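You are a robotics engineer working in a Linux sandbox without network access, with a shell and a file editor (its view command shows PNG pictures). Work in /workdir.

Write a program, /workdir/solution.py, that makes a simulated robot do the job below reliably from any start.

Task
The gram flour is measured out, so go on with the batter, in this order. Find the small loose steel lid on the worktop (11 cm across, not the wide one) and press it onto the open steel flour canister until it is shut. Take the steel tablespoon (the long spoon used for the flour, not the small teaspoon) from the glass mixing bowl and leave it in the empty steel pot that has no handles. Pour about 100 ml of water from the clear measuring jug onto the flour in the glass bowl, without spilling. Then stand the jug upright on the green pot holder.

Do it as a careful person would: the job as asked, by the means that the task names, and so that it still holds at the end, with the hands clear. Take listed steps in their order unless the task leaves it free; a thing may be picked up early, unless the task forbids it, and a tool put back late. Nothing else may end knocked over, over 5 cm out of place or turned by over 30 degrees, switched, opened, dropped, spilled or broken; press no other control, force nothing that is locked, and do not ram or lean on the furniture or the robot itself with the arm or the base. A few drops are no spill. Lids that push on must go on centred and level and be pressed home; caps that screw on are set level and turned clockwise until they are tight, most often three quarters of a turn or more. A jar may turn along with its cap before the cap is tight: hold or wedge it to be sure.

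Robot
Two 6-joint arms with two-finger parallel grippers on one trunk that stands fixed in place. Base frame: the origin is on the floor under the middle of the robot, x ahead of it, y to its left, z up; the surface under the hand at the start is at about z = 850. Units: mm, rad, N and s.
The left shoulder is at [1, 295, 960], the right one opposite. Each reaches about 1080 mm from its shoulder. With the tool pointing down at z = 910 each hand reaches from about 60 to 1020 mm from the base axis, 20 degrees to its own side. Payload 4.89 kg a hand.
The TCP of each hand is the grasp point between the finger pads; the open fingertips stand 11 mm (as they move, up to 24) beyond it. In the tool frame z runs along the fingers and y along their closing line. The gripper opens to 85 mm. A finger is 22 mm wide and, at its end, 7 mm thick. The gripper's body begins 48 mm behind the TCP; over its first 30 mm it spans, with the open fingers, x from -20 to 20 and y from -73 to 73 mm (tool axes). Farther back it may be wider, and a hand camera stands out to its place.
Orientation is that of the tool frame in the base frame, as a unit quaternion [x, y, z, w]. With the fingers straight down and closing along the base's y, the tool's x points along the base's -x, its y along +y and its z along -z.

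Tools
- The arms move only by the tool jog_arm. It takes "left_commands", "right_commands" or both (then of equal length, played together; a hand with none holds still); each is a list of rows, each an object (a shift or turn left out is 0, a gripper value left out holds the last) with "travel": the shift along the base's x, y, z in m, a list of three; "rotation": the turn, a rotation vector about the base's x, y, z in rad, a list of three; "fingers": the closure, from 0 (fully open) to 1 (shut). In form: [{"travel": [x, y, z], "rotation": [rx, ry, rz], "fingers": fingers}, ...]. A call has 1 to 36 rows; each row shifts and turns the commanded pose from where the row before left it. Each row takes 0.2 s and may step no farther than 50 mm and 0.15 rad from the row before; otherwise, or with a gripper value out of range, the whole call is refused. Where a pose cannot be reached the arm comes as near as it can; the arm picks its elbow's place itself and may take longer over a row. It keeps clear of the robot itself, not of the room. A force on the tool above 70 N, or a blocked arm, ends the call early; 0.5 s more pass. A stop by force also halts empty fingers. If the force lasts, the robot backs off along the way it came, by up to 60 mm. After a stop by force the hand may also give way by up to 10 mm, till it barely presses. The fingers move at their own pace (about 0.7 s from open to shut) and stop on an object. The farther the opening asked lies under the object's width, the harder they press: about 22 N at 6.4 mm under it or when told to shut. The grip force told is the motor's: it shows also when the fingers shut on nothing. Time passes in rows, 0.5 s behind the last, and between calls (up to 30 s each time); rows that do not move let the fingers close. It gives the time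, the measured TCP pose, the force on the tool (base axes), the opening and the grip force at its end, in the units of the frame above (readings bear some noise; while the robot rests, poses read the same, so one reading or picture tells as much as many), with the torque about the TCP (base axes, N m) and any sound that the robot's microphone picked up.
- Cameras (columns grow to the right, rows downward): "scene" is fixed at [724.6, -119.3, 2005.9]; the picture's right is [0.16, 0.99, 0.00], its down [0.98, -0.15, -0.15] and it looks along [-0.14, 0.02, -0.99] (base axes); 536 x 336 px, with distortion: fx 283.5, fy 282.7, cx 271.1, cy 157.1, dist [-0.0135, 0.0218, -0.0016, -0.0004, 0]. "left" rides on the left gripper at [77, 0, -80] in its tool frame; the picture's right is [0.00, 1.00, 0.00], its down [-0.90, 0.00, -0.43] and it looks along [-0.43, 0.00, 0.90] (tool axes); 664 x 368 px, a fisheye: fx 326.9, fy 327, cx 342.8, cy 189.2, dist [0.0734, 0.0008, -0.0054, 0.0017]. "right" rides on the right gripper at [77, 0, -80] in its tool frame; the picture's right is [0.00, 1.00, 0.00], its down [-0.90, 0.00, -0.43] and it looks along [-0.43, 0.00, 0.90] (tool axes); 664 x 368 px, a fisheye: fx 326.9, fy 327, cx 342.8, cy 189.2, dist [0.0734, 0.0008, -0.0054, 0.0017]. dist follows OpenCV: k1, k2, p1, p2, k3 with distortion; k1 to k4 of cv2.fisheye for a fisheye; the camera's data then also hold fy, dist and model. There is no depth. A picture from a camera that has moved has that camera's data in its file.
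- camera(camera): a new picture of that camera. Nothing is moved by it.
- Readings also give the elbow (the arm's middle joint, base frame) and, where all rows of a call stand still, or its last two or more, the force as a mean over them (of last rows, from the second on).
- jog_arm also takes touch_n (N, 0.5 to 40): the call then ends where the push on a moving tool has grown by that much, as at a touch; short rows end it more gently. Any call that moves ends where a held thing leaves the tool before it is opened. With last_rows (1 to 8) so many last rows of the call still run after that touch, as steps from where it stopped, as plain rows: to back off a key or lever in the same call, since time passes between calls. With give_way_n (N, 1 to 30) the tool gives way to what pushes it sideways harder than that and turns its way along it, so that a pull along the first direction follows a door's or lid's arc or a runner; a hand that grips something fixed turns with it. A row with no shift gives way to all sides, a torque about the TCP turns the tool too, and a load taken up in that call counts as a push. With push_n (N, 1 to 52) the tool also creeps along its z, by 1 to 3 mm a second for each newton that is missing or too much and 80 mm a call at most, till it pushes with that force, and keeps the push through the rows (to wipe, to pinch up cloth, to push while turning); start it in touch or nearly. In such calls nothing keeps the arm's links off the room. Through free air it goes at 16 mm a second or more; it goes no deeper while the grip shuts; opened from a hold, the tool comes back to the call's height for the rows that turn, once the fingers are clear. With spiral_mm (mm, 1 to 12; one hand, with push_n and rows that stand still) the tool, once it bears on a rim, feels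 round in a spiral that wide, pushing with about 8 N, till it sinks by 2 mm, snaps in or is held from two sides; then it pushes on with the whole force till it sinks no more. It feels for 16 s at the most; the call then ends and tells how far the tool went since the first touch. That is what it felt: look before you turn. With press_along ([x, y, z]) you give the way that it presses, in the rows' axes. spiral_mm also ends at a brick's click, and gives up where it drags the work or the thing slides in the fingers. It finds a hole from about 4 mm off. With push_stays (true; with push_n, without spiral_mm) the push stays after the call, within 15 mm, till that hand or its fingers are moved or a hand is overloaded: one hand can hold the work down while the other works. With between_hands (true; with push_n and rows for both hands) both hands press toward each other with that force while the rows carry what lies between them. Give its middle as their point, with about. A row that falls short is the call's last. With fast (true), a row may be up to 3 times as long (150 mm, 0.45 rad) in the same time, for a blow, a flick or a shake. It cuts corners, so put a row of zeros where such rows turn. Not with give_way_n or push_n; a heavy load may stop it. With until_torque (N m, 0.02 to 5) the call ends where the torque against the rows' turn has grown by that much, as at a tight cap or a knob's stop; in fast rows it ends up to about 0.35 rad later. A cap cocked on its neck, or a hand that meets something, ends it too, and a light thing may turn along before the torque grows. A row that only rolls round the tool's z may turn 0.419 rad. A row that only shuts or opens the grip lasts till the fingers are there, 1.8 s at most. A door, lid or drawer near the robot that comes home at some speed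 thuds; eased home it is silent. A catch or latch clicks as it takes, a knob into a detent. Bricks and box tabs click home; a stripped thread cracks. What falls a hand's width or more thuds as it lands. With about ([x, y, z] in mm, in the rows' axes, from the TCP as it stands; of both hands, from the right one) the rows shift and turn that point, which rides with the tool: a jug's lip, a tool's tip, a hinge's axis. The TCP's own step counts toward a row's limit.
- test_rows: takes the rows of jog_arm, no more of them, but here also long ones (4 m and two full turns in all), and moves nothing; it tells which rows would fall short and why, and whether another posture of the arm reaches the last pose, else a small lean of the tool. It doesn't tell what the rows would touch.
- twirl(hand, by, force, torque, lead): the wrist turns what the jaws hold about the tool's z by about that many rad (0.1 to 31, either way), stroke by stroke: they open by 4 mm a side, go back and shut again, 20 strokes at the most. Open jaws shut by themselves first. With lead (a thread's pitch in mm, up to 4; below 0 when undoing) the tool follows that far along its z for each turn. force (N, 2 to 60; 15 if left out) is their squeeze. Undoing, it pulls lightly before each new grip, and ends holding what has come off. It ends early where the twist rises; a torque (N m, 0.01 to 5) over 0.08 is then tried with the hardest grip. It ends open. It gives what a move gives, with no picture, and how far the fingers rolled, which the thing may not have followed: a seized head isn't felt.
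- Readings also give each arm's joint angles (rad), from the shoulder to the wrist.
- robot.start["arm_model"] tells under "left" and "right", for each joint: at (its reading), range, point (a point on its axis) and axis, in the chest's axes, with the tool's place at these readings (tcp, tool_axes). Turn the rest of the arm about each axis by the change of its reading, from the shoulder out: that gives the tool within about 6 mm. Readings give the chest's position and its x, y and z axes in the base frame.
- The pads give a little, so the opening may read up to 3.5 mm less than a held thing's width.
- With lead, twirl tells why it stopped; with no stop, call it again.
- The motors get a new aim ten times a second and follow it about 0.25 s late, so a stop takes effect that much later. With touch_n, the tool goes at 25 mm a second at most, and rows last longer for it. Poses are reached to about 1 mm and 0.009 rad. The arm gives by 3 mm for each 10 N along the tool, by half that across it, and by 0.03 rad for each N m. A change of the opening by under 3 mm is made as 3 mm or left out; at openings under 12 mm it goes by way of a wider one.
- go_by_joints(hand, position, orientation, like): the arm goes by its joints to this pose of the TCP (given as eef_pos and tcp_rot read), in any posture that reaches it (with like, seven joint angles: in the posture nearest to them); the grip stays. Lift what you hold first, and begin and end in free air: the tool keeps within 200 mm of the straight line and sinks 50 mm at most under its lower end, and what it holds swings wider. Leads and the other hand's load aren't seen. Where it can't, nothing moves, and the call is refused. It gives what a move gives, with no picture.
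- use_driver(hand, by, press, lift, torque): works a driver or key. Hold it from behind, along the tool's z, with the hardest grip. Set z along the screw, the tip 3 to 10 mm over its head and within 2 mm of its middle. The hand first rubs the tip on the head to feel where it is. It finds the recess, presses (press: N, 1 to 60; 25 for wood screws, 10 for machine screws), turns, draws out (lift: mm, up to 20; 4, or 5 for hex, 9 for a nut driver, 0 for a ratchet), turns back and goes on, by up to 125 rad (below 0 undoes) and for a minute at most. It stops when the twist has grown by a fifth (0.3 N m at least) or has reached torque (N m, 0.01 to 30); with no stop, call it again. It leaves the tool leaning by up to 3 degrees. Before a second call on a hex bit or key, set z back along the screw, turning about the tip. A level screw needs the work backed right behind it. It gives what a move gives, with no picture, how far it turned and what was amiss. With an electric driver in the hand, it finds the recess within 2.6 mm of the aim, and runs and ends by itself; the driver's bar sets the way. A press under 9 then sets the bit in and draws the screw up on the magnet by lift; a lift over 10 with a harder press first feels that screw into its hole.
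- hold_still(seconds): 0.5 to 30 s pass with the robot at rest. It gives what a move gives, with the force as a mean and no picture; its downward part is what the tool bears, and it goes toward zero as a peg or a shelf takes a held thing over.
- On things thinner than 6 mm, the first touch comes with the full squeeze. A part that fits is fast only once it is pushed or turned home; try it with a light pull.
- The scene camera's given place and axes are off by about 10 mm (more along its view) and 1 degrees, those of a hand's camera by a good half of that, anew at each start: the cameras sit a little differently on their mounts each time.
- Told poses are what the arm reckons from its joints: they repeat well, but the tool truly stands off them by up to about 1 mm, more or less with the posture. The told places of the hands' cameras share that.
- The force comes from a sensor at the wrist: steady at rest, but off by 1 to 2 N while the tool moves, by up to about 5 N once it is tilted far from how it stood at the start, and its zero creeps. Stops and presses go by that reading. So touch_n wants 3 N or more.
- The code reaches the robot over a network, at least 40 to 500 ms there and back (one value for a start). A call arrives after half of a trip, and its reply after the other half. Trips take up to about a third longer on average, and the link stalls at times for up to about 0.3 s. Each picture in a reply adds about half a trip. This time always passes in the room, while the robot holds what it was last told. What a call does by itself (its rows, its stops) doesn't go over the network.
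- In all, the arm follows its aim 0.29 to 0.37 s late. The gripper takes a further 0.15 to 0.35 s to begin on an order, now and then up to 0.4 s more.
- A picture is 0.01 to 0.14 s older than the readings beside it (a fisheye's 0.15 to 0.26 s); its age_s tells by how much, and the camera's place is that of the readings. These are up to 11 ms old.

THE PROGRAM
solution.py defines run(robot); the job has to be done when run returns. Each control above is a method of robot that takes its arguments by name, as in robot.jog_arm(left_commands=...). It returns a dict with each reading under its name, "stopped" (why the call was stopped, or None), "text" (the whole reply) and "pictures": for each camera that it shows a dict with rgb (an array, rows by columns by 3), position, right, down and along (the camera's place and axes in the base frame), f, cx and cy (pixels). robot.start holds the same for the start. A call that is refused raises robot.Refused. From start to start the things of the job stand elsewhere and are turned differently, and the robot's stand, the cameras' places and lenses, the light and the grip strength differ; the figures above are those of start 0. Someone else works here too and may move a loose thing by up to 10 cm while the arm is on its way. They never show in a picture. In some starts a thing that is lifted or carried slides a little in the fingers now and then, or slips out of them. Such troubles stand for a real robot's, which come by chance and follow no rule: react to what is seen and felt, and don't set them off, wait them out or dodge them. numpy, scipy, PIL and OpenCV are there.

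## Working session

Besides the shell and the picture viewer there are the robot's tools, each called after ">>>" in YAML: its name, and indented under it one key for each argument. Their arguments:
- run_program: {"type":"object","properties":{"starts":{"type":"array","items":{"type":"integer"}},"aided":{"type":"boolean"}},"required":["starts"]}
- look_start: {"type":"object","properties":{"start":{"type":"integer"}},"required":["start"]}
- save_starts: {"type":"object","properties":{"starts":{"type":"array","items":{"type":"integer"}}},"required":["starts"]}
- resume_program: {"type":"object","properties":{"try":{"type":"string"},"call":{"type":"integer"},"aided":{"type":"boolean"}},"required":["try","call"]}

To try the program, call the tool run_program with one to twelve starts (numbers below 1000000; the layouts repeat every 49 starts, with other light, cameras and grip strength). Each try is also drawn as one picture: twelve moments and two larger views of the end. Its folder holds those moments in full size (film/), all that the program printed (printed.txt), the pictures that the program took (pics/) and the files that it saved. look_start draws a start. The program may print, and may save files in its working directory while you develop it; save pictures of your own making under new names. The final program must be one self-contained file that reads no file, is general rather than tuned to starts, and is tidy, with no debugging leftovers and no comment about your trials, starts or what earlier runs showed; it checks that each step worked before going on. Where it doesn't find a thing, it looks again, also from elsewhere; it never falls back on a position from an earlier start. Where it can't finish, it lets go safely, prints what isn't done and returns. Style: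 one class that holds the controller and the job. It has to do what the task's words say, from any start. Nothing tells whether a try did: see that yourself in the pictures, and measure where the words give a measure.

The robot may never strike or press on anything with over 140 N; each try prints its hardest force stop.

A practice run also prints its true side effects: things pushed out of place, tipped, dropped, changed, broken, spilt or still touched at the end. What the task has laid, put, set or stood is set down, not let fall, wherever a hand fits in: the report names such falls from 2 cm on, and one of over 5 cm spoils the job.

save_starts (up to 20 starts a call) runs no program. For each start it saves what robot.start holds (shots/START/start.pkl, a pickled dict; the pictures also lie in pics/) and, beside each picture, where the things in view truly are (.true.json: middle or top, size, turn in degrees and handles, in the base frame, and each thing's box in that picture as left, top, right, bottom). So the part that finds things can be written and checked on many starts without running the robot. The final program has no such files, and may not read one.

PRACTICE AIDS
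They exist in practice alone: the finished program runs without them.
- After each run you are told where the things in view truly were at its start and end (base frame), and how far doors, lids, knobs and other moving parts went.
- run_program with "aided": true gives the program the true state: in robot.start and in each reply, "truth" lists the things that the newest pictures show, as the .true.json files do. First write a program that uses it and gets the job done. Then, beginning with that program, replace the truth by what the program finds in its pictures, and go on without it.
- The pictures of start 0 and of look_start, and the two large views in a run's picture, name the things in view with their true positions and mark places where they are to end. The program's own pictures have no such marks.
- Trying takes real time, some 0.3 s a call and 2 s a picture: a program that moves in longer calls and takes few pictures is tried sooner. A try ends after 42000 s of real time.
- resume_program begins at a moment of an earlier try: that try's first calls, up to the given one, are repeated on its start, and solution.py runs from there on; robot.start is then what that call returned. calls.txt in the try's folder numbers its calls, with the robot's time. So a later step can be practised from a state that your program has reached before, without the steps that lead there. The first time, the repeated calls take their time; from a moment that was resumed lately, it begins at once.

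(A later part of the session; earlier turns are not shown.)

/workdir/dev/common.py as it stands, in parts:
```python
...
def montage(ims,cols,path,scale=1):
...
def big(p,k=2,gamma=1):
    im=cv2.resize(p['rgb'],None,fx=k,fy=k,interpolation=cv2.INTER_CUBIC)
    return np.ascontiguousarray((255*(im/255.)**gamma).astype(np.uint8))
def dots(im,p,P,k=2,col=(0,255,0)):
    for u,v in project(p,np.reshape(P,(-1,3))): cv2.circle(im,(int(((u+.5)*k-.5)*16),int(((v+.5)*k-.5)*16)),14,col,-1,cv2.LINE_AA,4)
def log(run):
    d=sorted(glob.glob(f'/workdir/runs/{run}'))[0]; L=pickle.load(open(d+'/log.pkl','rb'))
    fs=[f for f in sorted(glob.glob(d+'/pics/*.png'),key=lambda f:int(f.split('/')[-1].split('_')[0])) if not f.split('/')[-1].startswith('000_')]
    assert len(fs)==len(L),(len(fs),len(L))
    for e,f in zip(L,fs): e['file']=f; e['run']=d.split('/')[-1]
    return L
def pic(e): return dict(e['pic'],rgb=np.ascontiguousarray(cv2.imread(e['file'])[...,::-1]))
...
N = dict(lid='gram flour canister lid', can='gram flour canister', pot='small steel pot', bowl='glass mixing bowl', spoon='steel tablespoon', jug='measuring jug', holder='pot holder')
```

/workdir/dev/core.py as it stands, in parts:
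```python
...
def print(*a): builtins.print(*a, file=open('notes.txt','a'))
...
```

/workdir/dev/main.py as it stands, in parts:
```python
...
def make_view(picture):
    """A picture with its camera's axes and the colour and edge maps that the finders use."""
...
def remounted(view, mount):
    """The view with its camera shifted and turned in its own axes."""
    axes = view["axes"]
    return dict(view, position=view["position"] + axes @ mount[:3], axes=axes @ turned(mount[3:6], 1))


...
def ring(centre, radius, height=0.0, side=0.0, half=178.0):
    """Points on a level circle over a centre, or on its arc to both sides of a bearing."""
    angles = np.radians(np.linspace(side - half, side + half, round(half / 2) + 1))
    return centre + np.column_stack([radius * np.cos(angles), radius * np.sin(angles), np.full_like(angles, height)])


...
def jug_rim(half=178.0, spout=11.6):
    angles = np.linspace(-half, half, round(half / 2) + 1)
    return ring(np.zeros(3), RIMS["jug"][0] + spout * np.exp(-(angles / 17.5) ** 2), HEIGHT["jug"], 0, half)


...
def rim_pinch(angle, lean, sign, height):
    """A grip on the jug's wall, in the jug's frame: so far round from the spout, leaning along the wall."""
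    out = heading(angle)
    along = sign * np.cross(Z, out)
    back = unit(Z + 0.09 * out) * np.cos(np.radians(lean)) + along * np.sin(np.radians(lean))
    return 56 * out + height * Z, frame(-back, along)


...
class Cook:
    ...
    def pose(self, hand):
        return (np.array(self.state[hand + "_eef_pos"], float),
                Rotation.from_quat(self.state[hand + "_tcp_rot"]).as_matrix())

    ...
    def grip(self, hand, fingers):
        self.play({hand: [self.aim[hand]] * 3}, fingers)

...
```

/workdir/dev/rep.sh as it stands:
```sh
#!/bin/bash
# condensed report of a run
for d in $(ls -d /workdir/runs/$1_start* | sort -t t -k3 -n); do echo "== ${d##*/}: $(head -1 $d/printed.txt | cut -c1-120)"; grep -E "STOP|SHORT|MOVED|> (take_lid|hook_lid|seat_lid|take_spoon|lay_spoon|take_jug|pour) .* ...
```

>>> run_program:
  starts: [36,22,46,44,45,48,9,11,37,32,20,30]
  aided: true

```text
start 36: the program ran to its end; ended at 393 s after 223 calls; force stops 0; side effects: none; picture: runs/030_start36/film.png
truly, at the start (base frame, mm): gram flour canister middle [435.0, 208.0, 912.0], turned 36.0 degrees; steel tablespoon middle [968.0, -67.0, 905.0], turned -152.0 degrees; small steel pot middle [469.0, -33.0, 894.0], turned 103.0 degrees; measuring jug middle [834.0, -247.0, 922.0], turned -179.0 degrees; glass mixing bowl middle [1002.0, -31.0, 890.0], turned -90.0 degrees; pot holder middle [564.0, -300.0, 856.0], turned 121.0 degrees; gram flour canister lid middle [540.0, 360.0, 859.0], turned -90.0 degrees; spice box lid middle [745.0, 410.0, 857.0], turned -90.0 degrees; teaspoon middle [550.0, 550.0, 857.0], turned -90.0 degrees; chopped onion bowl middle [800.0, 200.0, 868.0], turned -90.0 degrees
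truly, at the end (base frame, mm): gram flour canister middle [433.0, 210.0, 912.0], turned 38.0 degrees; steel tablespoon middle [447.0, -51.0, 905.0], turned -137.0 degrees; small steel pot middle [469.0, -33.0, 894.0], turned 103.0 degrees; measuring jug middle [575.0, -280.0, 933.0], turned 82.0 degrees; glass mixing bowl middle [1003.0, -31.0, 890.0], turned -90.0 degrees; pot holder middle [564.0, -299.0, 856.0], turned 121.0 degrees; gram flour canister lid middle [433.0, 210.0, 970.0], turned -91.0 degrees
truly, parts that move: kitchen scale tare button slides from 0 (shut) to 2 (open) mm: -0 at the start, -0 to -0 on the way, -0 at the end; top brown cabinet drawer slides from 0 (shut) to 575 (open) mm: 0 at the start, 0 to 0 on the way, 0 at the end; big burner knob turns from 0 (shut) to 170 (open) degrees: 0 at the start, 0 to 0 on the way, 0 at the end; pot cupboard drawer slides from 0 (shut) to 575 (open) mm: 0 at the start, 0 to 0 on the way, 0 at the end
Poured about 113 ml.

start 22: the program ran to its end; ended at 422 s after 224 calls; force stops 0; side effects: none; picture: runs/030_start22/film.png
truly, at the start (base frame, mm): gram flour canister middle [397.0, 145.0, 912.0], turned 153.0 degrees; steel tablespoon middle [918.0, -117.0, 905.0], turned -152.0 degrees; small steel pot middle [480.0, -60.0, 894.0], turned -90.0 degrees; measuring jug middle [718.0, -307.0, 922.0], turned 0.0 degrees; glass mixing bowl middle [952.0, -81.0, 890.0], turned -90.0 degrees; pot holder middle [424.0, -286.0, 856.0], turned 24.0 degrees; ladle middle [650.0, -50.0, 894.0], turned -86.0 degrees; gram flour canister lid middle [490.0, 310.0, 859.0], turned -90.0 degrees; chopped coriander bowl middle [755.0, -40.0, 868.0], turned -90.0 degrees
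truly, at the end (base frame, mm): gram flour canister middle [396.0, 146.0, 912.0], turned 156.0 degrees; steel tablespoon middle [458.0, -78.0, 904.0], turned -141.0 degrees; small steel pot middle [480.0, -60.0, 894.0], turned -90.0 degrees; measuring jug middle [430.0, -284.0, 933.0], turned 85.0 degrees; glass mixing bowl middle [952.0, -81.0, 890.0], turned -90.0 degrees; pot holder middle [425.0, -285.0, 856.0], turned 24.0 degrees; gram flour canister lid middle [396.0, 146.0, 970.0], turned -90.0 degrees
truly, parts that move: kitchen scale tare button slides from 0 (shut) to 2 (open) mm: -0 at the start, -0 to -0 on the way, -0 at the end; top brown cabinet drawer slides from 0 (shut) to 575 (open) mm: 0 at the start, 0 to 0 on the way, 0 at the end; big burner knob turns from 0 (shut) to 170 (open) degrees: 0 at the start, 0 to 0 on the way, 0 at the end; pot cupboard drawer slides from 0 (shut) to 575 (open) mm: 0 at the start, 0 to 0 on the way, 0 at the end
Poured about 103 ml.

start 46: the program ran to its end; ended at 420 s after 223 calls; force stops 0; side effects: none; picture: runs/030_start46/film.png
truly, at the start (base frame, mm): gram flour canister middle [506.0, 142.0, 912.0], turned -99.0 degrees; steel tablespoon middle [968.0, -67.0, 905.0], turned -152.0 degrees; small steel pot middle [456.0, -59.0, 894.0], turned 23.0 degrees; measuring jug middle [851.0, -224.0, 922.0], turned -180.0 degrees; glass mixing bowl middle [1002.0, -31.0, 890.0], turned -90.0 degrees; pot holder middle [464.0, -296.0, 856.0], turned -176.0 degrees; gram flour canister lid middle [540.0, 360.0, 859.0], turned -90.0 degrees; chopped onion bowl middle [800.0, 200.0, 868.0], turned -90.0 degrees; chopped green chilli bowl middle [795.0, 105.0, 868.0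], turned -90.0 degrees; ladle middle [700.0, 0.0, 894.0], turned -86.0 degrees; spice box lid middle [745.0, 410.0, 857.0], turned -90.0 degrees
truly, at the end (base frame, mm): gram flour canister middle [505.0, 143.0, 912.0], turned -100.0 degrees; steel tablespoon middle [434.0, -78.0, 904.0], turned -142.0 degrees; small steel pot middle [456.0, -59.0, 894.0], turned 23.0 degrees; measuring jug middle [467.0, -271.0, 933.0], turned 80.0 degrees; glass mixing bowl middle [1002.0, -31.0, 890.0], turned -90.0 degrees; pot holder middle [463.0, -296.0, 856.0], turned -175.0 degrees
truly, parts that move: kitchen scale tare button slides from 0 (shut) to 2 (open) mm: -0 at the start, -0 to -0 on the way, -0 at the end; big burner knob turns from 0 (shut) to 170 (open) degrees: 0 at the start, 0 to 0 on the way, 0 at the end; pot cupboard drawer slides from 0 (shut) to 575 (open) mm: 0 at the start, 0 to 0 on the way, 0 at the end
Poured about 109 ml.

start 44: the program ran to its end; ended at 383 s after 223 calls; force stops 0; side effects: none; picture: runs/030_start44/film.png
truly, at the start (base frame, mm): gram flour canister middle [354.0, 119.0, 912.0], turned -123.0 degrees; steel tablespoon middle [868.0, -117.0, 905.0], turned -152.0 degrees; small steel pot middle [387.0, -92.0, 894.0], turned -147.0 degrees; measuring jug middle [865.0, -293.0, 922.0], turned 10.0 degrees; glass mixing bowl middle [902.0, -81.0, 890.0], turned -90.0 degrees; pot holder middle [362.0, -358.0, 856.0], turned -175.0 degrees; gram flour canister lid middle [440.0, 310.0, 859.0], turned -90.0 degrees; ladle middle [600.0, -50.0, 894.0], turned -86.0 degrees; chopped onion bowl middle [700.0, 150.0, 868.0], turned -90.0 degrees; chopped green chilli bowl middle [695.0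, 55.0, 868.0], turned -90.0 degrees
truly, at the end (base frame, mm): gram flour canister middle [353.0, 119.0, 912.0], turned -122.0 degrees; steel tablespoon middle [369.0, -114.0, 904.0], turned -131.0 degrees; small steel pot middle [387.0, -92.0, 894.0], turned -147.0 degrees; measuring jug middle [364.0, -332.0, 933.0], turned 79.0 degrees; glass mixing bowl middle [902.0, -81.0, 890.0], turned -90.0 degrees; pot holder middle [361.0, -358.0, 856.0], turned -174.0 degrees
truly, parts that move: kitchen scale tare button slides from 0 (shut) to 2 (open) mm: -0 at the start, -0 to -0 on the way, -0 at the end; top brown cabinet drawer slides from 0 (shut) to 575 (open) mm: 0 at the start, 0 to 0 on the way, 0 at the end; big burner knob turns from 0 (shut) to 170 (open) degrees: 0 at the start, 0 to 0 on the way, 0 at the end; pot cupboard drawer slides from 0 (shut) to 575 (open) mm: 0 at the start, 0 to 0 on the way, 0 at the end
Poured about 111 ml.

start 45: the program ran to its end; ended at 450 s after 225 calls; force stops 0; side effects: none; picture: runs/030_start45/film.png
truly, at the start (base frame, mm): gram flour canister middle [414.0, 106.0, 912.0], turned 163.0 degrees; steel tablespoon middle [868.0, -117.0, 905.0], turned -152.0 degrees; small steel pot middle [361.0, -79.0, 894.0], turned -170.0 degrees; measuring jug middle [716.0, -300.0, 922.0], turned -170.0 degrees; glass mixing bowl middle [902.0, -81.0, 890.0], turned -90.0 degrees; pot holder middle [372.0, -350.0, 856.0], turned 174.0 degrees; ladle middle [600.0, -50.0, 894.0], turned -86.0 degrees; steel kadai pan middle [745.0, -590.0, 1036.0], turned -65.0 degrees; skimmer middle [931.0, -470.0, 1237.0], turned -175.0 degrees; chopped coriander bowl middle [705.0, -40.0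, 868.0], turned -90.0 degrees; big burner knob middle [556.0, -590.0, 906.0], turned to 0.0 degrees (shut 0.0, open 170.0); big burner pan support middle [745.0, -590.0, 964.0], turned -90.0 degrees; gram flour canister lid middle [440.0, 310.0, 859.0], turned -90.0 degrees
truly, at the end (base frame, mm): gram flour canister middle [414.0, 106.0, 912.0], turned 160.0 degrees; steel tablespoon middle [342.0, -100.0, 904.0], turned -131.0 degrees; small steel pot middle [361.0, -79.0, 894.0], turned -170.0 degrees; measuring jug middle [375.0, -323.0, 933.0], turned 82.0 degrees; glass mixing bowl middle [902.0, -81.0, 890.0], turned -90.0 degrees; pot holder middle [371.0, -350.0, 856.0], turned 175.0 degrees
truly, parts that move: big burner knob turns from 0 (shut) to 170 (open) degrees: 0 at the start, 0 to 0 on the way, 0 at the end; kitchen scale tare button slides from 0 (shut) to 2 (open) mm: -0 at the start, -0 to -0 on the way, -0 at the end; pot cupboard drawer slides from 0 (shut) to 575 (open) mm: 0 at the start, 0 to 0 on the way, 0 at the end
Poured about 107 ml.

start 48: the program ran to its end; ended at 545 s after 288 calls; force stops 0; side effects: none; picture: runs/030_start48/film.png
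truly, at the start (base frame, mm): gram flour canister middle [436.0, 104.0, 912.0], turned -144.0 degrees; steel tablespoon middle [868.0, -167.0, 905.0], turned -152.0 degrees; small steel pot middle [392.0, -103.0, 894.0], turned 124.0 degrees; measuring jug middle [744.0, -372.0, 922.0], turned -2.0 degrees; glass mixing bowl middle [902.0, -131.0, 890.0], turned -90.0 degrees; pot holder middle [408.0, -401.0, 856.0], turned -83.0 degrees; steel kadai pan middle [745.0, -640.0, 1036.0], turned -65.0 degrees; ladle middle [600.0, -100.0, 894.0], turned -86.0 degrees; skimmer middle [931.0, -520.0, 1237.0], turned -175.0 degrees; gram flour canister lid middle [440.0, 260.0, 859.0], turned -90.0 degrees; big burner pan support middle [745.0, -640.0, 964.0], turned -90.0 degrees; big burner knob middle [556.0, -640.0, 906.0], turned to 0.0 degrees (shut 0.0, open 170.0); turner middle [930.0, -620.0, 1246.0], turned 180.0 degrees; chopped coriander bowl middle [705.0, -90.0, 868.0], turned -90.0 degrees; chopped onion bowl middle [700.0, 100.0, 868.0], turned -90.0 degrees
truly, at the end (base frame, mm): gram flour canister middle [440.0, 104.0, 912.0], turned -145.0 degrees; steel tablespoon middle [371.0, -122.0, 904.0], turned -139.0 degrees; small steel pot middle [392.0, -103.0, 894.0], turned 124.0 degrees; measuring jug middle [397.0, -389.0, 933.0], turned 80.0 degrees; glass mixing bowl middle [902.0, -131.0, 890.0], turned -90.0 degrees; pot holder middle [408.0, -402.0, 856.0], turned -83.0 degrees
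truly, parts that move: big burner knob turns from 0 (shut) to 170 (open) degrees: 0 at the start, 0 to 0 on the way, 0 at the end; kitchen scale tare button slides from 0 (shut) to 2 (open) mm: -0 at the start, -0 to -0 on the way, -0 at the end; top brown cabinet drawer slides from 0 (shut) to 575 (open) mm: 0 at the start, 0 to 0 on the way, 0 at the end; pot cupboard drawer slides from 0 (shut) to 575 (open) mm: 0 at the start, 0 to 0 on the way, 0 at the end
Poured about 113 ml.

start 9: the program ran to its end; ended at 429 s after 239 calls; force stops 0; side effects: none; picture: runs/030_start9/film.png
truly, at the start (base frame, mm): gram flour canister middle [543.0, 161.0, 912.0], turned 148.0 degrees; steel tablespoon middle [968.0, -117.0, 905.0], turned -152.0 degrees; small steel pot middle [498.0, -53.0, 894.0], turned -37.0 degrees; measuring jug middle [855.0, -286.0, 922.0], turned 178.0 degrees; glass mixing bowl middle [1002.0, -81.0, 890.0], turned -90.0 degrees; pot holder middle [505.0, -359.0, 856.0], turned -177.0 degrees; gram flour canister lid middle [540.0, 310.0, 859.0], turned -90.0 degrees; ladle middle [700.0, -50.0, 894.0], turned -86.0 degrees; chopped onion bowl middle [800.0, 150.0, 868.0], turned -90.0 degrees; chopped green chilli bowl middle [795.0, 55.0, 868.0], turned -90.0 degrees; spice box lid middle [745.0, 360.0, 857.0], turned -90.0 degrees; chopped coriander bowl middle [805.0, -40.0, 868.0], turned -90.0 degrees; teaspoon middle [550.0, 500.0, 857.0], turned -90.0 degrees
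truly, at the end (base frame, mm): gram flour canister middle [543.0, 162.0, 912.0], turned 152.0 degrees; steel tablespoon middle [476.0, -72.0, 904.0], turned -140.0 degrees; small steel pot middle [498.0, -53.0, 894.0], turned -37.0 degrees; measuring jug middle [505.0, -332.0, 933.0], turned 86.0 degrees; glass mixing bowl middle [1002.0, -81.0, 890.0], turned -90.0 degrees; pot holder middle [504.0, -360.0, 856.0], turned -177.0 degrees
truly, parts that move: kitchen scale tare button slides from 0 (shut) to 2 (open) mm: -0 at the start, -0 to -0 on the way, -0 at the end; big burner knob turns from 0 (shut) to 170 (open) degrees: 0 at the start, 0 to 0 on the way, 0 at the end; pot cupboard drawer slides from 0 (shut) to 575 (open) mm: 0 at the start, 0 to 0 on the way, 0 at the end
Poured about 109 ml.

start 11: the program ran to its end; ended at 494 s after 226 calls; force stops 0; side effects: none; picture: runs/030_start11/film.png
truly, at the start (base frame, mm): gram flour canister middle [447.0, 227.0, 912.0], turned -88.0 degrees; steel tablespoon middle [918.0, -67.0, 905.0], turned -152.0 degrees; small steel pot middle [462.0, 27.0, 894.0], turned 17.0 degrees; measuring jug middle [848.0, -247.0, 922.0], turned -26.0 degrees; glass mixing bowl middle [952.0, -31.0, 890.0], turned -90.0 degrees; pot holder middle [431.0, -284.0, 856.0], turned 119.0 degrees; ladle middle [650.0, 0.0, 894.0], turned -86.0 degrees; gram flour canister lid middle [490.0, 360.0, 859.0], turned -90.0 degrees; chopped onion bowl middle [750.0, 200.0, 868.0], turned -90.0 degrees; spice box lid middle [695.0, 410.0, 857.0], turned -90.0 degrees; chopped coriander bowl middle [755.0, 10.0, 868.0], turned -90.0 degrees; teaspoon middle [500.0, 550.0, 857.0], turned -90.0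 degrees; chopped green chilli bowl middle [745.0, 105.0, 868.0], turned -90.0 degrees
truly, at the end (base frame, mm): gram flour canister middle [444.0, 228.0, 912.0], turned -90.0 degrees; steel tablespoon middle [448.0, -2.0, 905.0], turned -137.0 degrees; small steel pot middle [462.0, 27.0, 894.0], turned 17.0 degrees; measuring jug middle [445.0, -267.0, 933.0], turned 74.0 degrees; glass mixing bowl middle [952.0, -31.0, 890.0], turned -90.0 degrees; pot holder middle [430.0, -284.0, 856.0], turned 119.0 degrees; gram flour canister lid middle [444.0, 228.0, 970.0], turned -92.0 degrees
truly, parts that move: kitchen scale tare button slides from 0 (shut) to 2 (open) mm: -0 at the start, -0 to -0 on the way, -0 at the end; big burner knob turns from 0 (shut) to 170 (open) degrees: 0 at the start, 0 to 0 on the way, 0 at the end; pot cupboard drawer slides from 0 (shut) to 575 (open) mm: 0 at the start, 0 to 0 on the way, 0 at the end
Poured about 104 ml.

start 37: the program ran to its end; ended at 399 s after 223 calls; force stops 0; side effects: none; picture: runs/030_start37/film.png
truly, at the start (base frame, mm): gram flour canister middle [465.0, 151.0, 912.0], turned 120.0 degrees; steel tablespoon middle [918.0, -117.0, 905.0], turned -152.0 degrees; small steel pot middle [427.0, -40.0, 894.0], turned 64.0 degrees; measuring jug middle [720.0, -306.0, 922.0], turned -9.0 degrees; glass mixing bowl middle [952.0, -81.0, 890.0], turned -90.0 degrees; pot holder middle [417.0, -328.0, 856.0], turned 14.0 degrees; ladle middle [650.0, -50.0, 894.0], turned -86.0 degrees; big burner knob middle [606.0, -590.0, 906.0], turned to 0.0 degrees (shut 0.0, open 170.0); gram flour canister lid middle [490.0, 310.0, 859.0], turned -90.0 degrees
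truly, at the end (base frame, mm): gram flour canister middle [464.0, 151.0, 912.0], turned 120.0 degrees; steel tablespoon middle [407.0, -61.0, 904.0], turned -130.0 degrees; small steel pot middle [427.0, -40.0, 894.0], turned 64.0 degrees; measuring jug middle [422.0, -327.0, 933.0], turned 80.0 degrees; glass mixing bowl middle [952.0, -81.0, 890.0], turned -90.0 degrees; pot holder middle [419.0, -327.0, 856.0], turned 14.0 degrees; gram flour canister lid middle [464.0, 151.0, 970.0], turned -89.0 degrees
truly, parts that move: big burner knob turns from 0 (shut) to 170 (open) degrees: 0 at the start, 0 to 0 on the way, 0 at the end; kitchen scale tare button slides from 0 (shut) to 2 (open) mm: -0 at the start, -0 to -0 on the way, -0 at the end; pot cupboard drawer slides from 0 (shut) to 575 (open) mm: 0 at the start, 0 to 0 on the way, 0 at the end
Poured about 110 ml.

start 32: the program ran to its end; ended at 470 s after 258 calls; force stops 0; side effects: none; picture: runs/030_start32/film.png
truly, at the start (base frame, mm): gram flour canister middle [423.0, 98.0, 912.0], turned 170.0 degrees; steel tablespoon middle [918.0, -167.0, 905.0], turned -152.0 degrees; small steel pot middle [460.0, -90.0, 894.0], turned 168.0 degrees; measuring jug middle [739.0, -347.0, 922.0], turned -178.0 degrees; glass mixing bowl middle [952.0, -131.0, 890.0], turned -90.0 degrees; pot holder middle [437.0, -365.0, 856.0], turned -128.0 degrees; gram flour canister lid middle [490.0, 260.0, 859.0], turned -90.0 degrees; ladle middle [650.0, -100.0, 894.0], turned -86.0 degrees; chopped onion bowl middle [750.0, 100.0, 868.0], turned -90.0 degrees; chopped green chilli bowl middle [745.0, 5.0, 868.0], turned -90.0 degrees
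truly, at the end (base frame, mm): gram flour canister middle [421.0, 99.0, 912.0], turned 173.0 degrees; steel tablespoon middle [438.0, -108.0, 904.0], turned -140.0 degrees; small steel pot middle [460.0, -90.0, 894.0], turned 168.0 degrees; measuring jug middle [430.0, -344.0, 933.0], turned 84.0 degrees; glass mixing bowl middle [952.0, -131.0, 890.0], turned -90.0 degrees; pot holder middle [438.0, -366.0, 856.0], turned -128.0 degrees
truly, parts that move: kitchen scale tare button slides from 0 (shut) to 2 (open) mm: -0 at the start, -0 to -0 on the way, -0 at the end; top brown cabinet drawer slides from 0 (shut) to 575 (open) mm: 0 at the start, 0 to 0 on the way, 0 at the end; big burner knob turns from 0 (shut) to 170 (open) degrees: 0 at the start, 0 to 0 on the way, 0 at the end; pot cupboard drawer slides from 0 (shut) to 575 (open) mm: 0 at the start, 0 to 0 on the way, 0 at the end
Poured about 102 ml.

start 20: the program ran to its end; ended at 458 s after 224 calls; force stops 0; side effects: none; picture: runs/030_start20/film.png
truly, at the start (base frame, mm): gram flour canister middle [417.0, 146.0, 912.0], turned -85.0 degrees; steel tablespoon middle [868.0, -117.0, 905.0], turned -152.0 degrees; small steel pot middle [355.0, -97.0, 894.0], turned 73.0 degrees; measuring jug middle [715.0, -265.0, 922.0], turned -125.0 degrees; glass mixing bowl middle [902.0, -81.0, 890.0], turned -90.0 degrees; pot holder middle [383.0, -342.0, 856.0], turned -67.0 degrees; ladle middle [600.0, -50.0, 894.0], turned -86.0 degrees; gram flour canister lid middle [440.0, 310.0, 859.0], turned -90.0 degrees
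truly, at the end (base frame, mm): gram flour canister middle [415.0, 148.0, 912.0], turned -88.0 degrees; steel tablespoon middle [336.0, -119.0, 905.0], turned -129.0 degrees; small steel pot middle [355.0, -97.0, 894.0], turned 73.0 degrees; measuring jug middle [375.0, -332.0, 933.0], turned 79.0 degrees; glass mixing bowl middle [902.0, -81.0, 890.0], turned -90.0 degrees; pot holder middle [383.0, -342.0, 856.0], turned -67.0 degrees; gram flour canister lid middle [415.0, 148.0, 970.0], turned -90.0 degrees
truly, parts that move: kitchen scale tare button slides from 0 (shut) to 2 (open) mm: -0 at the start, -0 to -0 on the way, -0 at the end; top brown cabinet drawer slides from 0 (shut) to 575 (open) mm: 0 at the start, 0 to 0 on the way, 0 at the end; big burner knob turns from 0 (shut) to 170 (open) degrees: 0 at the start, 0 to 0 on the way, 0 at the end; pot cupboard drawer slides from 0 (shut) to 575 (open) mm: 0 at the start, 0 to 0 on the way, 0 at the end
Poured about 104 ml.

start 30: the program ran to its end; ended at 392 s after 223 calls; force stops 0; side effects: none; picture: runs/030_start30/film.png
truly, at the start (base frame, mm): gram flour canister middle [419.0, 219.0, 912.0], turned -167.0 degrees; steel tablespoon middle [918.0, -67.0, 905.0], turned -152.0 degrees; small steel pot middle [416.0, -17.0, 894.0], turned -84.0 degrees; measuring jug middle [690.0, -254.0, 922.0], turned -174.0 degrees; glass mixing bowl middle [952.0, -31.0, 890.0], turned -90.0 degrees; pot holder middle [464.0, -242.0, 856.0], turned 19.0 degrees; ladle middle [650.0, 0.0, 894.0], turned -86.0 degrees; gram flour canister lid middle [490.0, 360.0, 859.0], turned -90.0 degrees
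truly, at the end (base frame, mm): gram flour canister middle [417.0, 219.0, 912.0], turned -166.0 degrees; steel tablespoon middle [396.0, -37.0, 904.0], turned -130.0 degrees; small steel pot middle [416.0, -17.0, 894.0], turned -84.0 degrees; measuring jug middle [467.0, -238.0, 933.0], turned 86.0 degrees; glass mixing bowl middle [952.0, -31.0, 890.0], turned -90.0 degrees; pot holder middle [464.0, -242.0, 856.0], turned 19.0 degrees; gram flour canister lid middle [417.0, 219.0, 970.0], turned -93.0 degrees
truly, parts that move: kitchen scale tare button slides from 0 (shut) to 2 (open) mm: -0 at the start, -0 to -0 on the way, -0 at the end; top brown cabinet drawer slides from 0 (shut) to 575 (open) mm: 0 at the start, 0 to 0 on the way, 0 at the end; big burner knob turns from 0 (shut) to 170 (open) degrees: 0 at the start, 0 to 0 on the way, 0 at the end; pot cupboard drawer slides from 0 (shut) to 575 (open) mm: 0 at the start, 0 to 0 on the way, 0 at the end
Poured about 129 ml.
```

```bash
cd /workdir; dev/rep.sh 030; for d in runs/030_start*; do echo "$d $(grep "pour/" $d/held.txt | awk '{for(i=1;i<=NF;i++) if($i=="w") printf "%s ", $(i+1)}') | $(grep set_down $d/held.txt | grep -v spoon | sed 's/.*\[ *[-0-9.]* *[-0-9.]* *\([0-9.]*\) *\] w.*/\1/' | tr '\n' ' ')"; done; grep -E "pour" runs/030_start30/held.txt | cut -c1-140
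```

```text
== 030_start9: Poured about 109 ml.
  408   spot #69 (jug) = None T[505, -332, 933] y86 t1  
  411   spot #70 (jug) = None T[505, -332, 933] y86 t1  
  414   spot #71 (jug) = None T[505, -332, 933] y86 t1  
  417   spot #72 (jug) = None T[505, -332, 933] y86 t1  
  422 > survey #73 (230) = None   
   ml: 351 348 242 | tilt 65.38T | jugs 2
== 030_start11: Poured about 104 ml.
   ml: 458 455 354 | tilt 60.47T | jugs 2
== 030_start20: Poured about 104 ml.
   ml: 467 466 363 | tilt 60.04T | jugs 2
== 030_start22: Poured about 103 ml.
   ml: 393 390 290 | tilt 63.45T | jugs 2
== 030_start30: Poured about 129 ml.
   ml: 358 357 230 | tilt 65.02T | jugs 2
== 030_start32: Poured about 102 ml.
  332 > pour #56 ([ 952.8 -129.7  850. ] 60.18) = False T[805, -306, 922] y80 t0 w32.0 
   ml: 464 467 466 362 | tilt 60.18F 60.18T | jugs 2
== 030_start36: Poured about 113 ml.
   ml: 445 443 332 | tilt 61.03T | jugs 2
== 030_start37: Poured about 110 ml.
   ml: 363 360 253 | tilt 64.82T | jugs 2
== 030_start44: Poured about 111 ml.
   ml: 466 461 355 | tilt 60.10T | jugs 2
== 030_start45: Poured about 107 ml.
   ml: 453 457 345 | tilt 60.70T | jugs 2
== 030_start46: Poured about 109 ml.
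   ml: 403 399 294 | tilt 62.97T | jugs 2
== 030_start48: Poured about 113 ml.
  123 > hook_lid #24  = False T[435, 104, 982] y-90 t4  
  150 > hook_lid #26  = False T[435, 104, 981] y-90 t4  
  156   spot #28 (canister) = None T[437, 103, 1015] y-145 t2  
  156 > seat_lid #28  = False T[435, 104, 1084] y-90 t2  
   ml: 421 419 309 | tilt 62.14T | jugs 2
runs/030_start11 7.9 7.9 7.9 7.9 7.9 7.9 7.9 7.9 7.9 7.9 7.9 7.9 7.9  | 962.5 962.5 967.1 967.1 971.6 971.6 
runs/030_start20 8.0 8.0 8.0 8.0 8.0 8.0 8.0 8.0 8.0 8.0 8.0 8.0 8.0  | 960.2 960.2 967.2 967. 970. 
runs/030_start22 8.1 8.1 8.1 8.1 8.1 8.1 8.1 8.1 8.1 8.1 6.9 6.0 6.0  | 961.3 961.3 972.8 972.8 972.7 972.6 
runs/030_start30 8.0 6.7 6.7 6.7 6.7 6.7 6.7 6.7 6.7 6.1 6.1 6.1  | 961. 960.9 978.2 977.9 971.1 
runs/030_start32 8.0 7.6 7.2 7.2 6.0 6.0 6.0 6.0 6.0 6.0 8.0 8.0 8.0 8.0 8.0 8.0 8.0 8.0 8.0 7.2 7.2 7.2 7.2  | 966.5 966.5 995.7 995.6 973.1 973.2 976.8 976.4 
runs/030_start36 8.1 8.1 7.3 7.3 7.3 7.3 7.3 7.3 7.3 5.3 5.3 5.3  | 960.2 960.1 979.8 979.6 974.5 974.6 
runs/030_start37 8.0 8.0 8.0 8.0 7.0 7.0 7.0 7.0 7.0 7.0 7.0 7.0 7.0  | 960.7 960.7 969.4 969.3 978.1 977.7 
runs/030_start44 8.0 8.0 8.0 8.0 8.0 8.0 8.0 8.0 8.0 8.0 8.0 8.0 8.0  | 961.3 961.3 968.2 968.2 971.3 
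runs/030_start45 7.9 7.9 7.9 7.9 7.9 7.9 7.9 7.9 7.9 7.9 7.9 7.9 7.9  | 961. 961. 968.1 968.2 971.3 971.3 
runs/030_start46 8.0 8.0 8.0 8.0 8.0 8.0 8.0 8.0 8.0 8.0 8.0 8.0 8.0  | 960.5 960.5 967.1 966.9 970.8 
runs/030_start48 7.9 7.9 7.9 7.9 7.9 7.9 7.9 7.9 7.9 7.9 7.9 7.9 7.9  | 961. 961. 967.8 967.7 970.8 
runs/030_start9 8.1 8.1 8.1 8.1 8.1 8.1 8.1 8.1 8.1 8.1 8.1 8.1 8.1  | 960.3 960.3 967. 967. 971.5 971.4 
  237 pour_water/shift_jug/take_jug/grip [ 723.6 -197.6  961. ] w 5.1 F [ 0.1 -1.  -0.1] T [0.12, 0.03, -0.03]
  248 pour_water/shift_jug/carry_along [ 847.6 -251.9  988.6] w 5.1 F [ 0.2 -0.5 -5.2] T [-0.06, -0.18, -0.02]
  251 pour_water/shift_jug/set_down [ 848.2 -251.9  961. ] w 5.1 F [-0.2 -0.1 -5. ] T [-0.15, -0.25, 0.0]
  252 pour_water/shift_jug/set_down [ 847.9 -252.2  960.9] w 5.1 F [ 0.2  0.3 -3.5] T [-0.13, -0.14, 0.0]
  280 pour_water/pour/take_jug/grip [ 785.9 -163.6  967.3] w 8.0 F [ 2.1 -1.9  1. ] T [0.22, 0.16, 0.06]
  284 r_water/pour/carry_jug/carry/carry_along [ 786.  -163.8 1081.6] w 6.7 F [ 1.2  0.  -5.6] T [0.28, 0.27, -0.01]
  290 r_water/pour/carry_jug/carry/carry_along [ 879.5  105.9 1110.7] w 6.7 F [ 1.1  0.6 -5.9] T [0.11, 0.24, -0.02]
  292 r_water/pour/carry_jug/carry/carry_along [ 912.9   98.2 1088.6] w 6.7 F [ 0.6  1.6 -5.9] T [0.02, 0.19, -0.14]
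  295 r_water/pour/carry_jug/carry/carry_along [ 935.9   87.4 1072.3] w 6.7 F [ 0.5  1.3 -6.6] T [0.04, 0.13, -0.13]
  306 pour_water/pour/carry_along [ 932.8   63.7 1071.2] w 6.7 F [-0.1  2.1 -5.9] T [0.11, 0.07, -0.27]
  308 pour_water/pour/carry/carry_along [ 937.1   87.9 1073.2] w 6.7 F [ 1.5  1.4 -4.6] T [-0.01, 0.22, -0.04]
  309 pour_water/pour/carry/carry_along [ 913.8   98.2 1088.7] w 6.7 F [ 1.1  1.  -4.5] T [0.03, 0.21, -0.06]
  311 pour_water/pour/carry/carry_along [ 880.1  106.6 1111.1] w 6.7 F [ 1.7  0.  -5.4] T [0.22, 0.22, 0.08]
  317 pour_water/pour/carry/carry_along [ 786.1 -163.1 1082.1] w 6.1 F [ 1.9  0.4 -4. ] T [0.17, 0.39, -0.04]
  326 pour_water/pour/set_down [ 787.  -163.1  978.2] w 6.1 F [ 1.8 -0.5 -2.2] T [0.22, 0.44, 0.05]
  327 pour_water/pour/set_down [ 786.3 -163.1  977.9] w 6.1 F [ 1.7  0.1 -2.3] T [0.15, 0.4, 0.03]
```

```bash
cd /workdir/dev; cat > j1.py <<'E'
from common import *
from main import *
def tool(e): return np.array(e['read']['right_eef_pos']),Rot.from_quat(e['read']['right_tcp_rot']).as_matrix()
def held(grip,pose):
    Q=pose[1]@grip[1].T; return pose[0]-Q@grip[0],Q
if __name__=='__main__':
    ims=[]
    for r in ('030_start30','030_start11','030_start36','030_start9'):
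        L=log(r); e=[e for e in L if e['tag'].endswith('/pour')][0]
        v=remounted(make_view(pic(e)),e['mount']); o,Q=held(rim_pinch(-153,28,1,117),tool(e))
        im=big(v,1.5,.8)
        for c in (jug_rim(),ring(np.zeros(3),48,3.1),ring(np.zeros(3),50,0)): dots(im,v,o+c@Q.T,1.5)
        ims.append(im); print(r,e['truth'][N['jug']])
    montage(ims,2,'/workdir/viz/a.png')
E
python3 j1.py
```

```text
030_start30 {'name': 'measuring jug', 'centre': [907.0, 94.0, 1053.0], 'size': [173.0, 120.0, 145.0], 'yaw': 79.0, 'tilt': 28, 'foot_top_z': [945.0, 1161.0], 'handles': [[919.0, 160.0, 1097.0]]}
030_start11 {'name': 'measuring jug', 'centre': [900.0, 87.0, 1056.0], 'size': [173.0, 120.0, 145.0], 'yaw': 78.0, 'tilt': 26, 'foot_top_z': [952.0, 1161.0], 'handles': [[914.0, 154.0, 1099.0]]}
030_start36 {'name': 'measuring jug', 'centre': [955.0, 91.0, 1051.0], 'size': [173.0, 120.0, 145.0], 'yaw': 79.0, 'tilt': 27, 'foot_top_z': [945.0, 1157.0], 'handles': [[968.0, 158.0, 1094.0]]}
030_start9 {'name': 'measuring jug', 'centre': [950.0, 38.0, 1056.0], 'size': [173.0, 120.0, 145.0], 'yaw': 81.0, 'tilt': 27, 'foot_top_z': [951.0, 1161.0], 'handles': [[961.0, 106.0, 1098.0]]}
```

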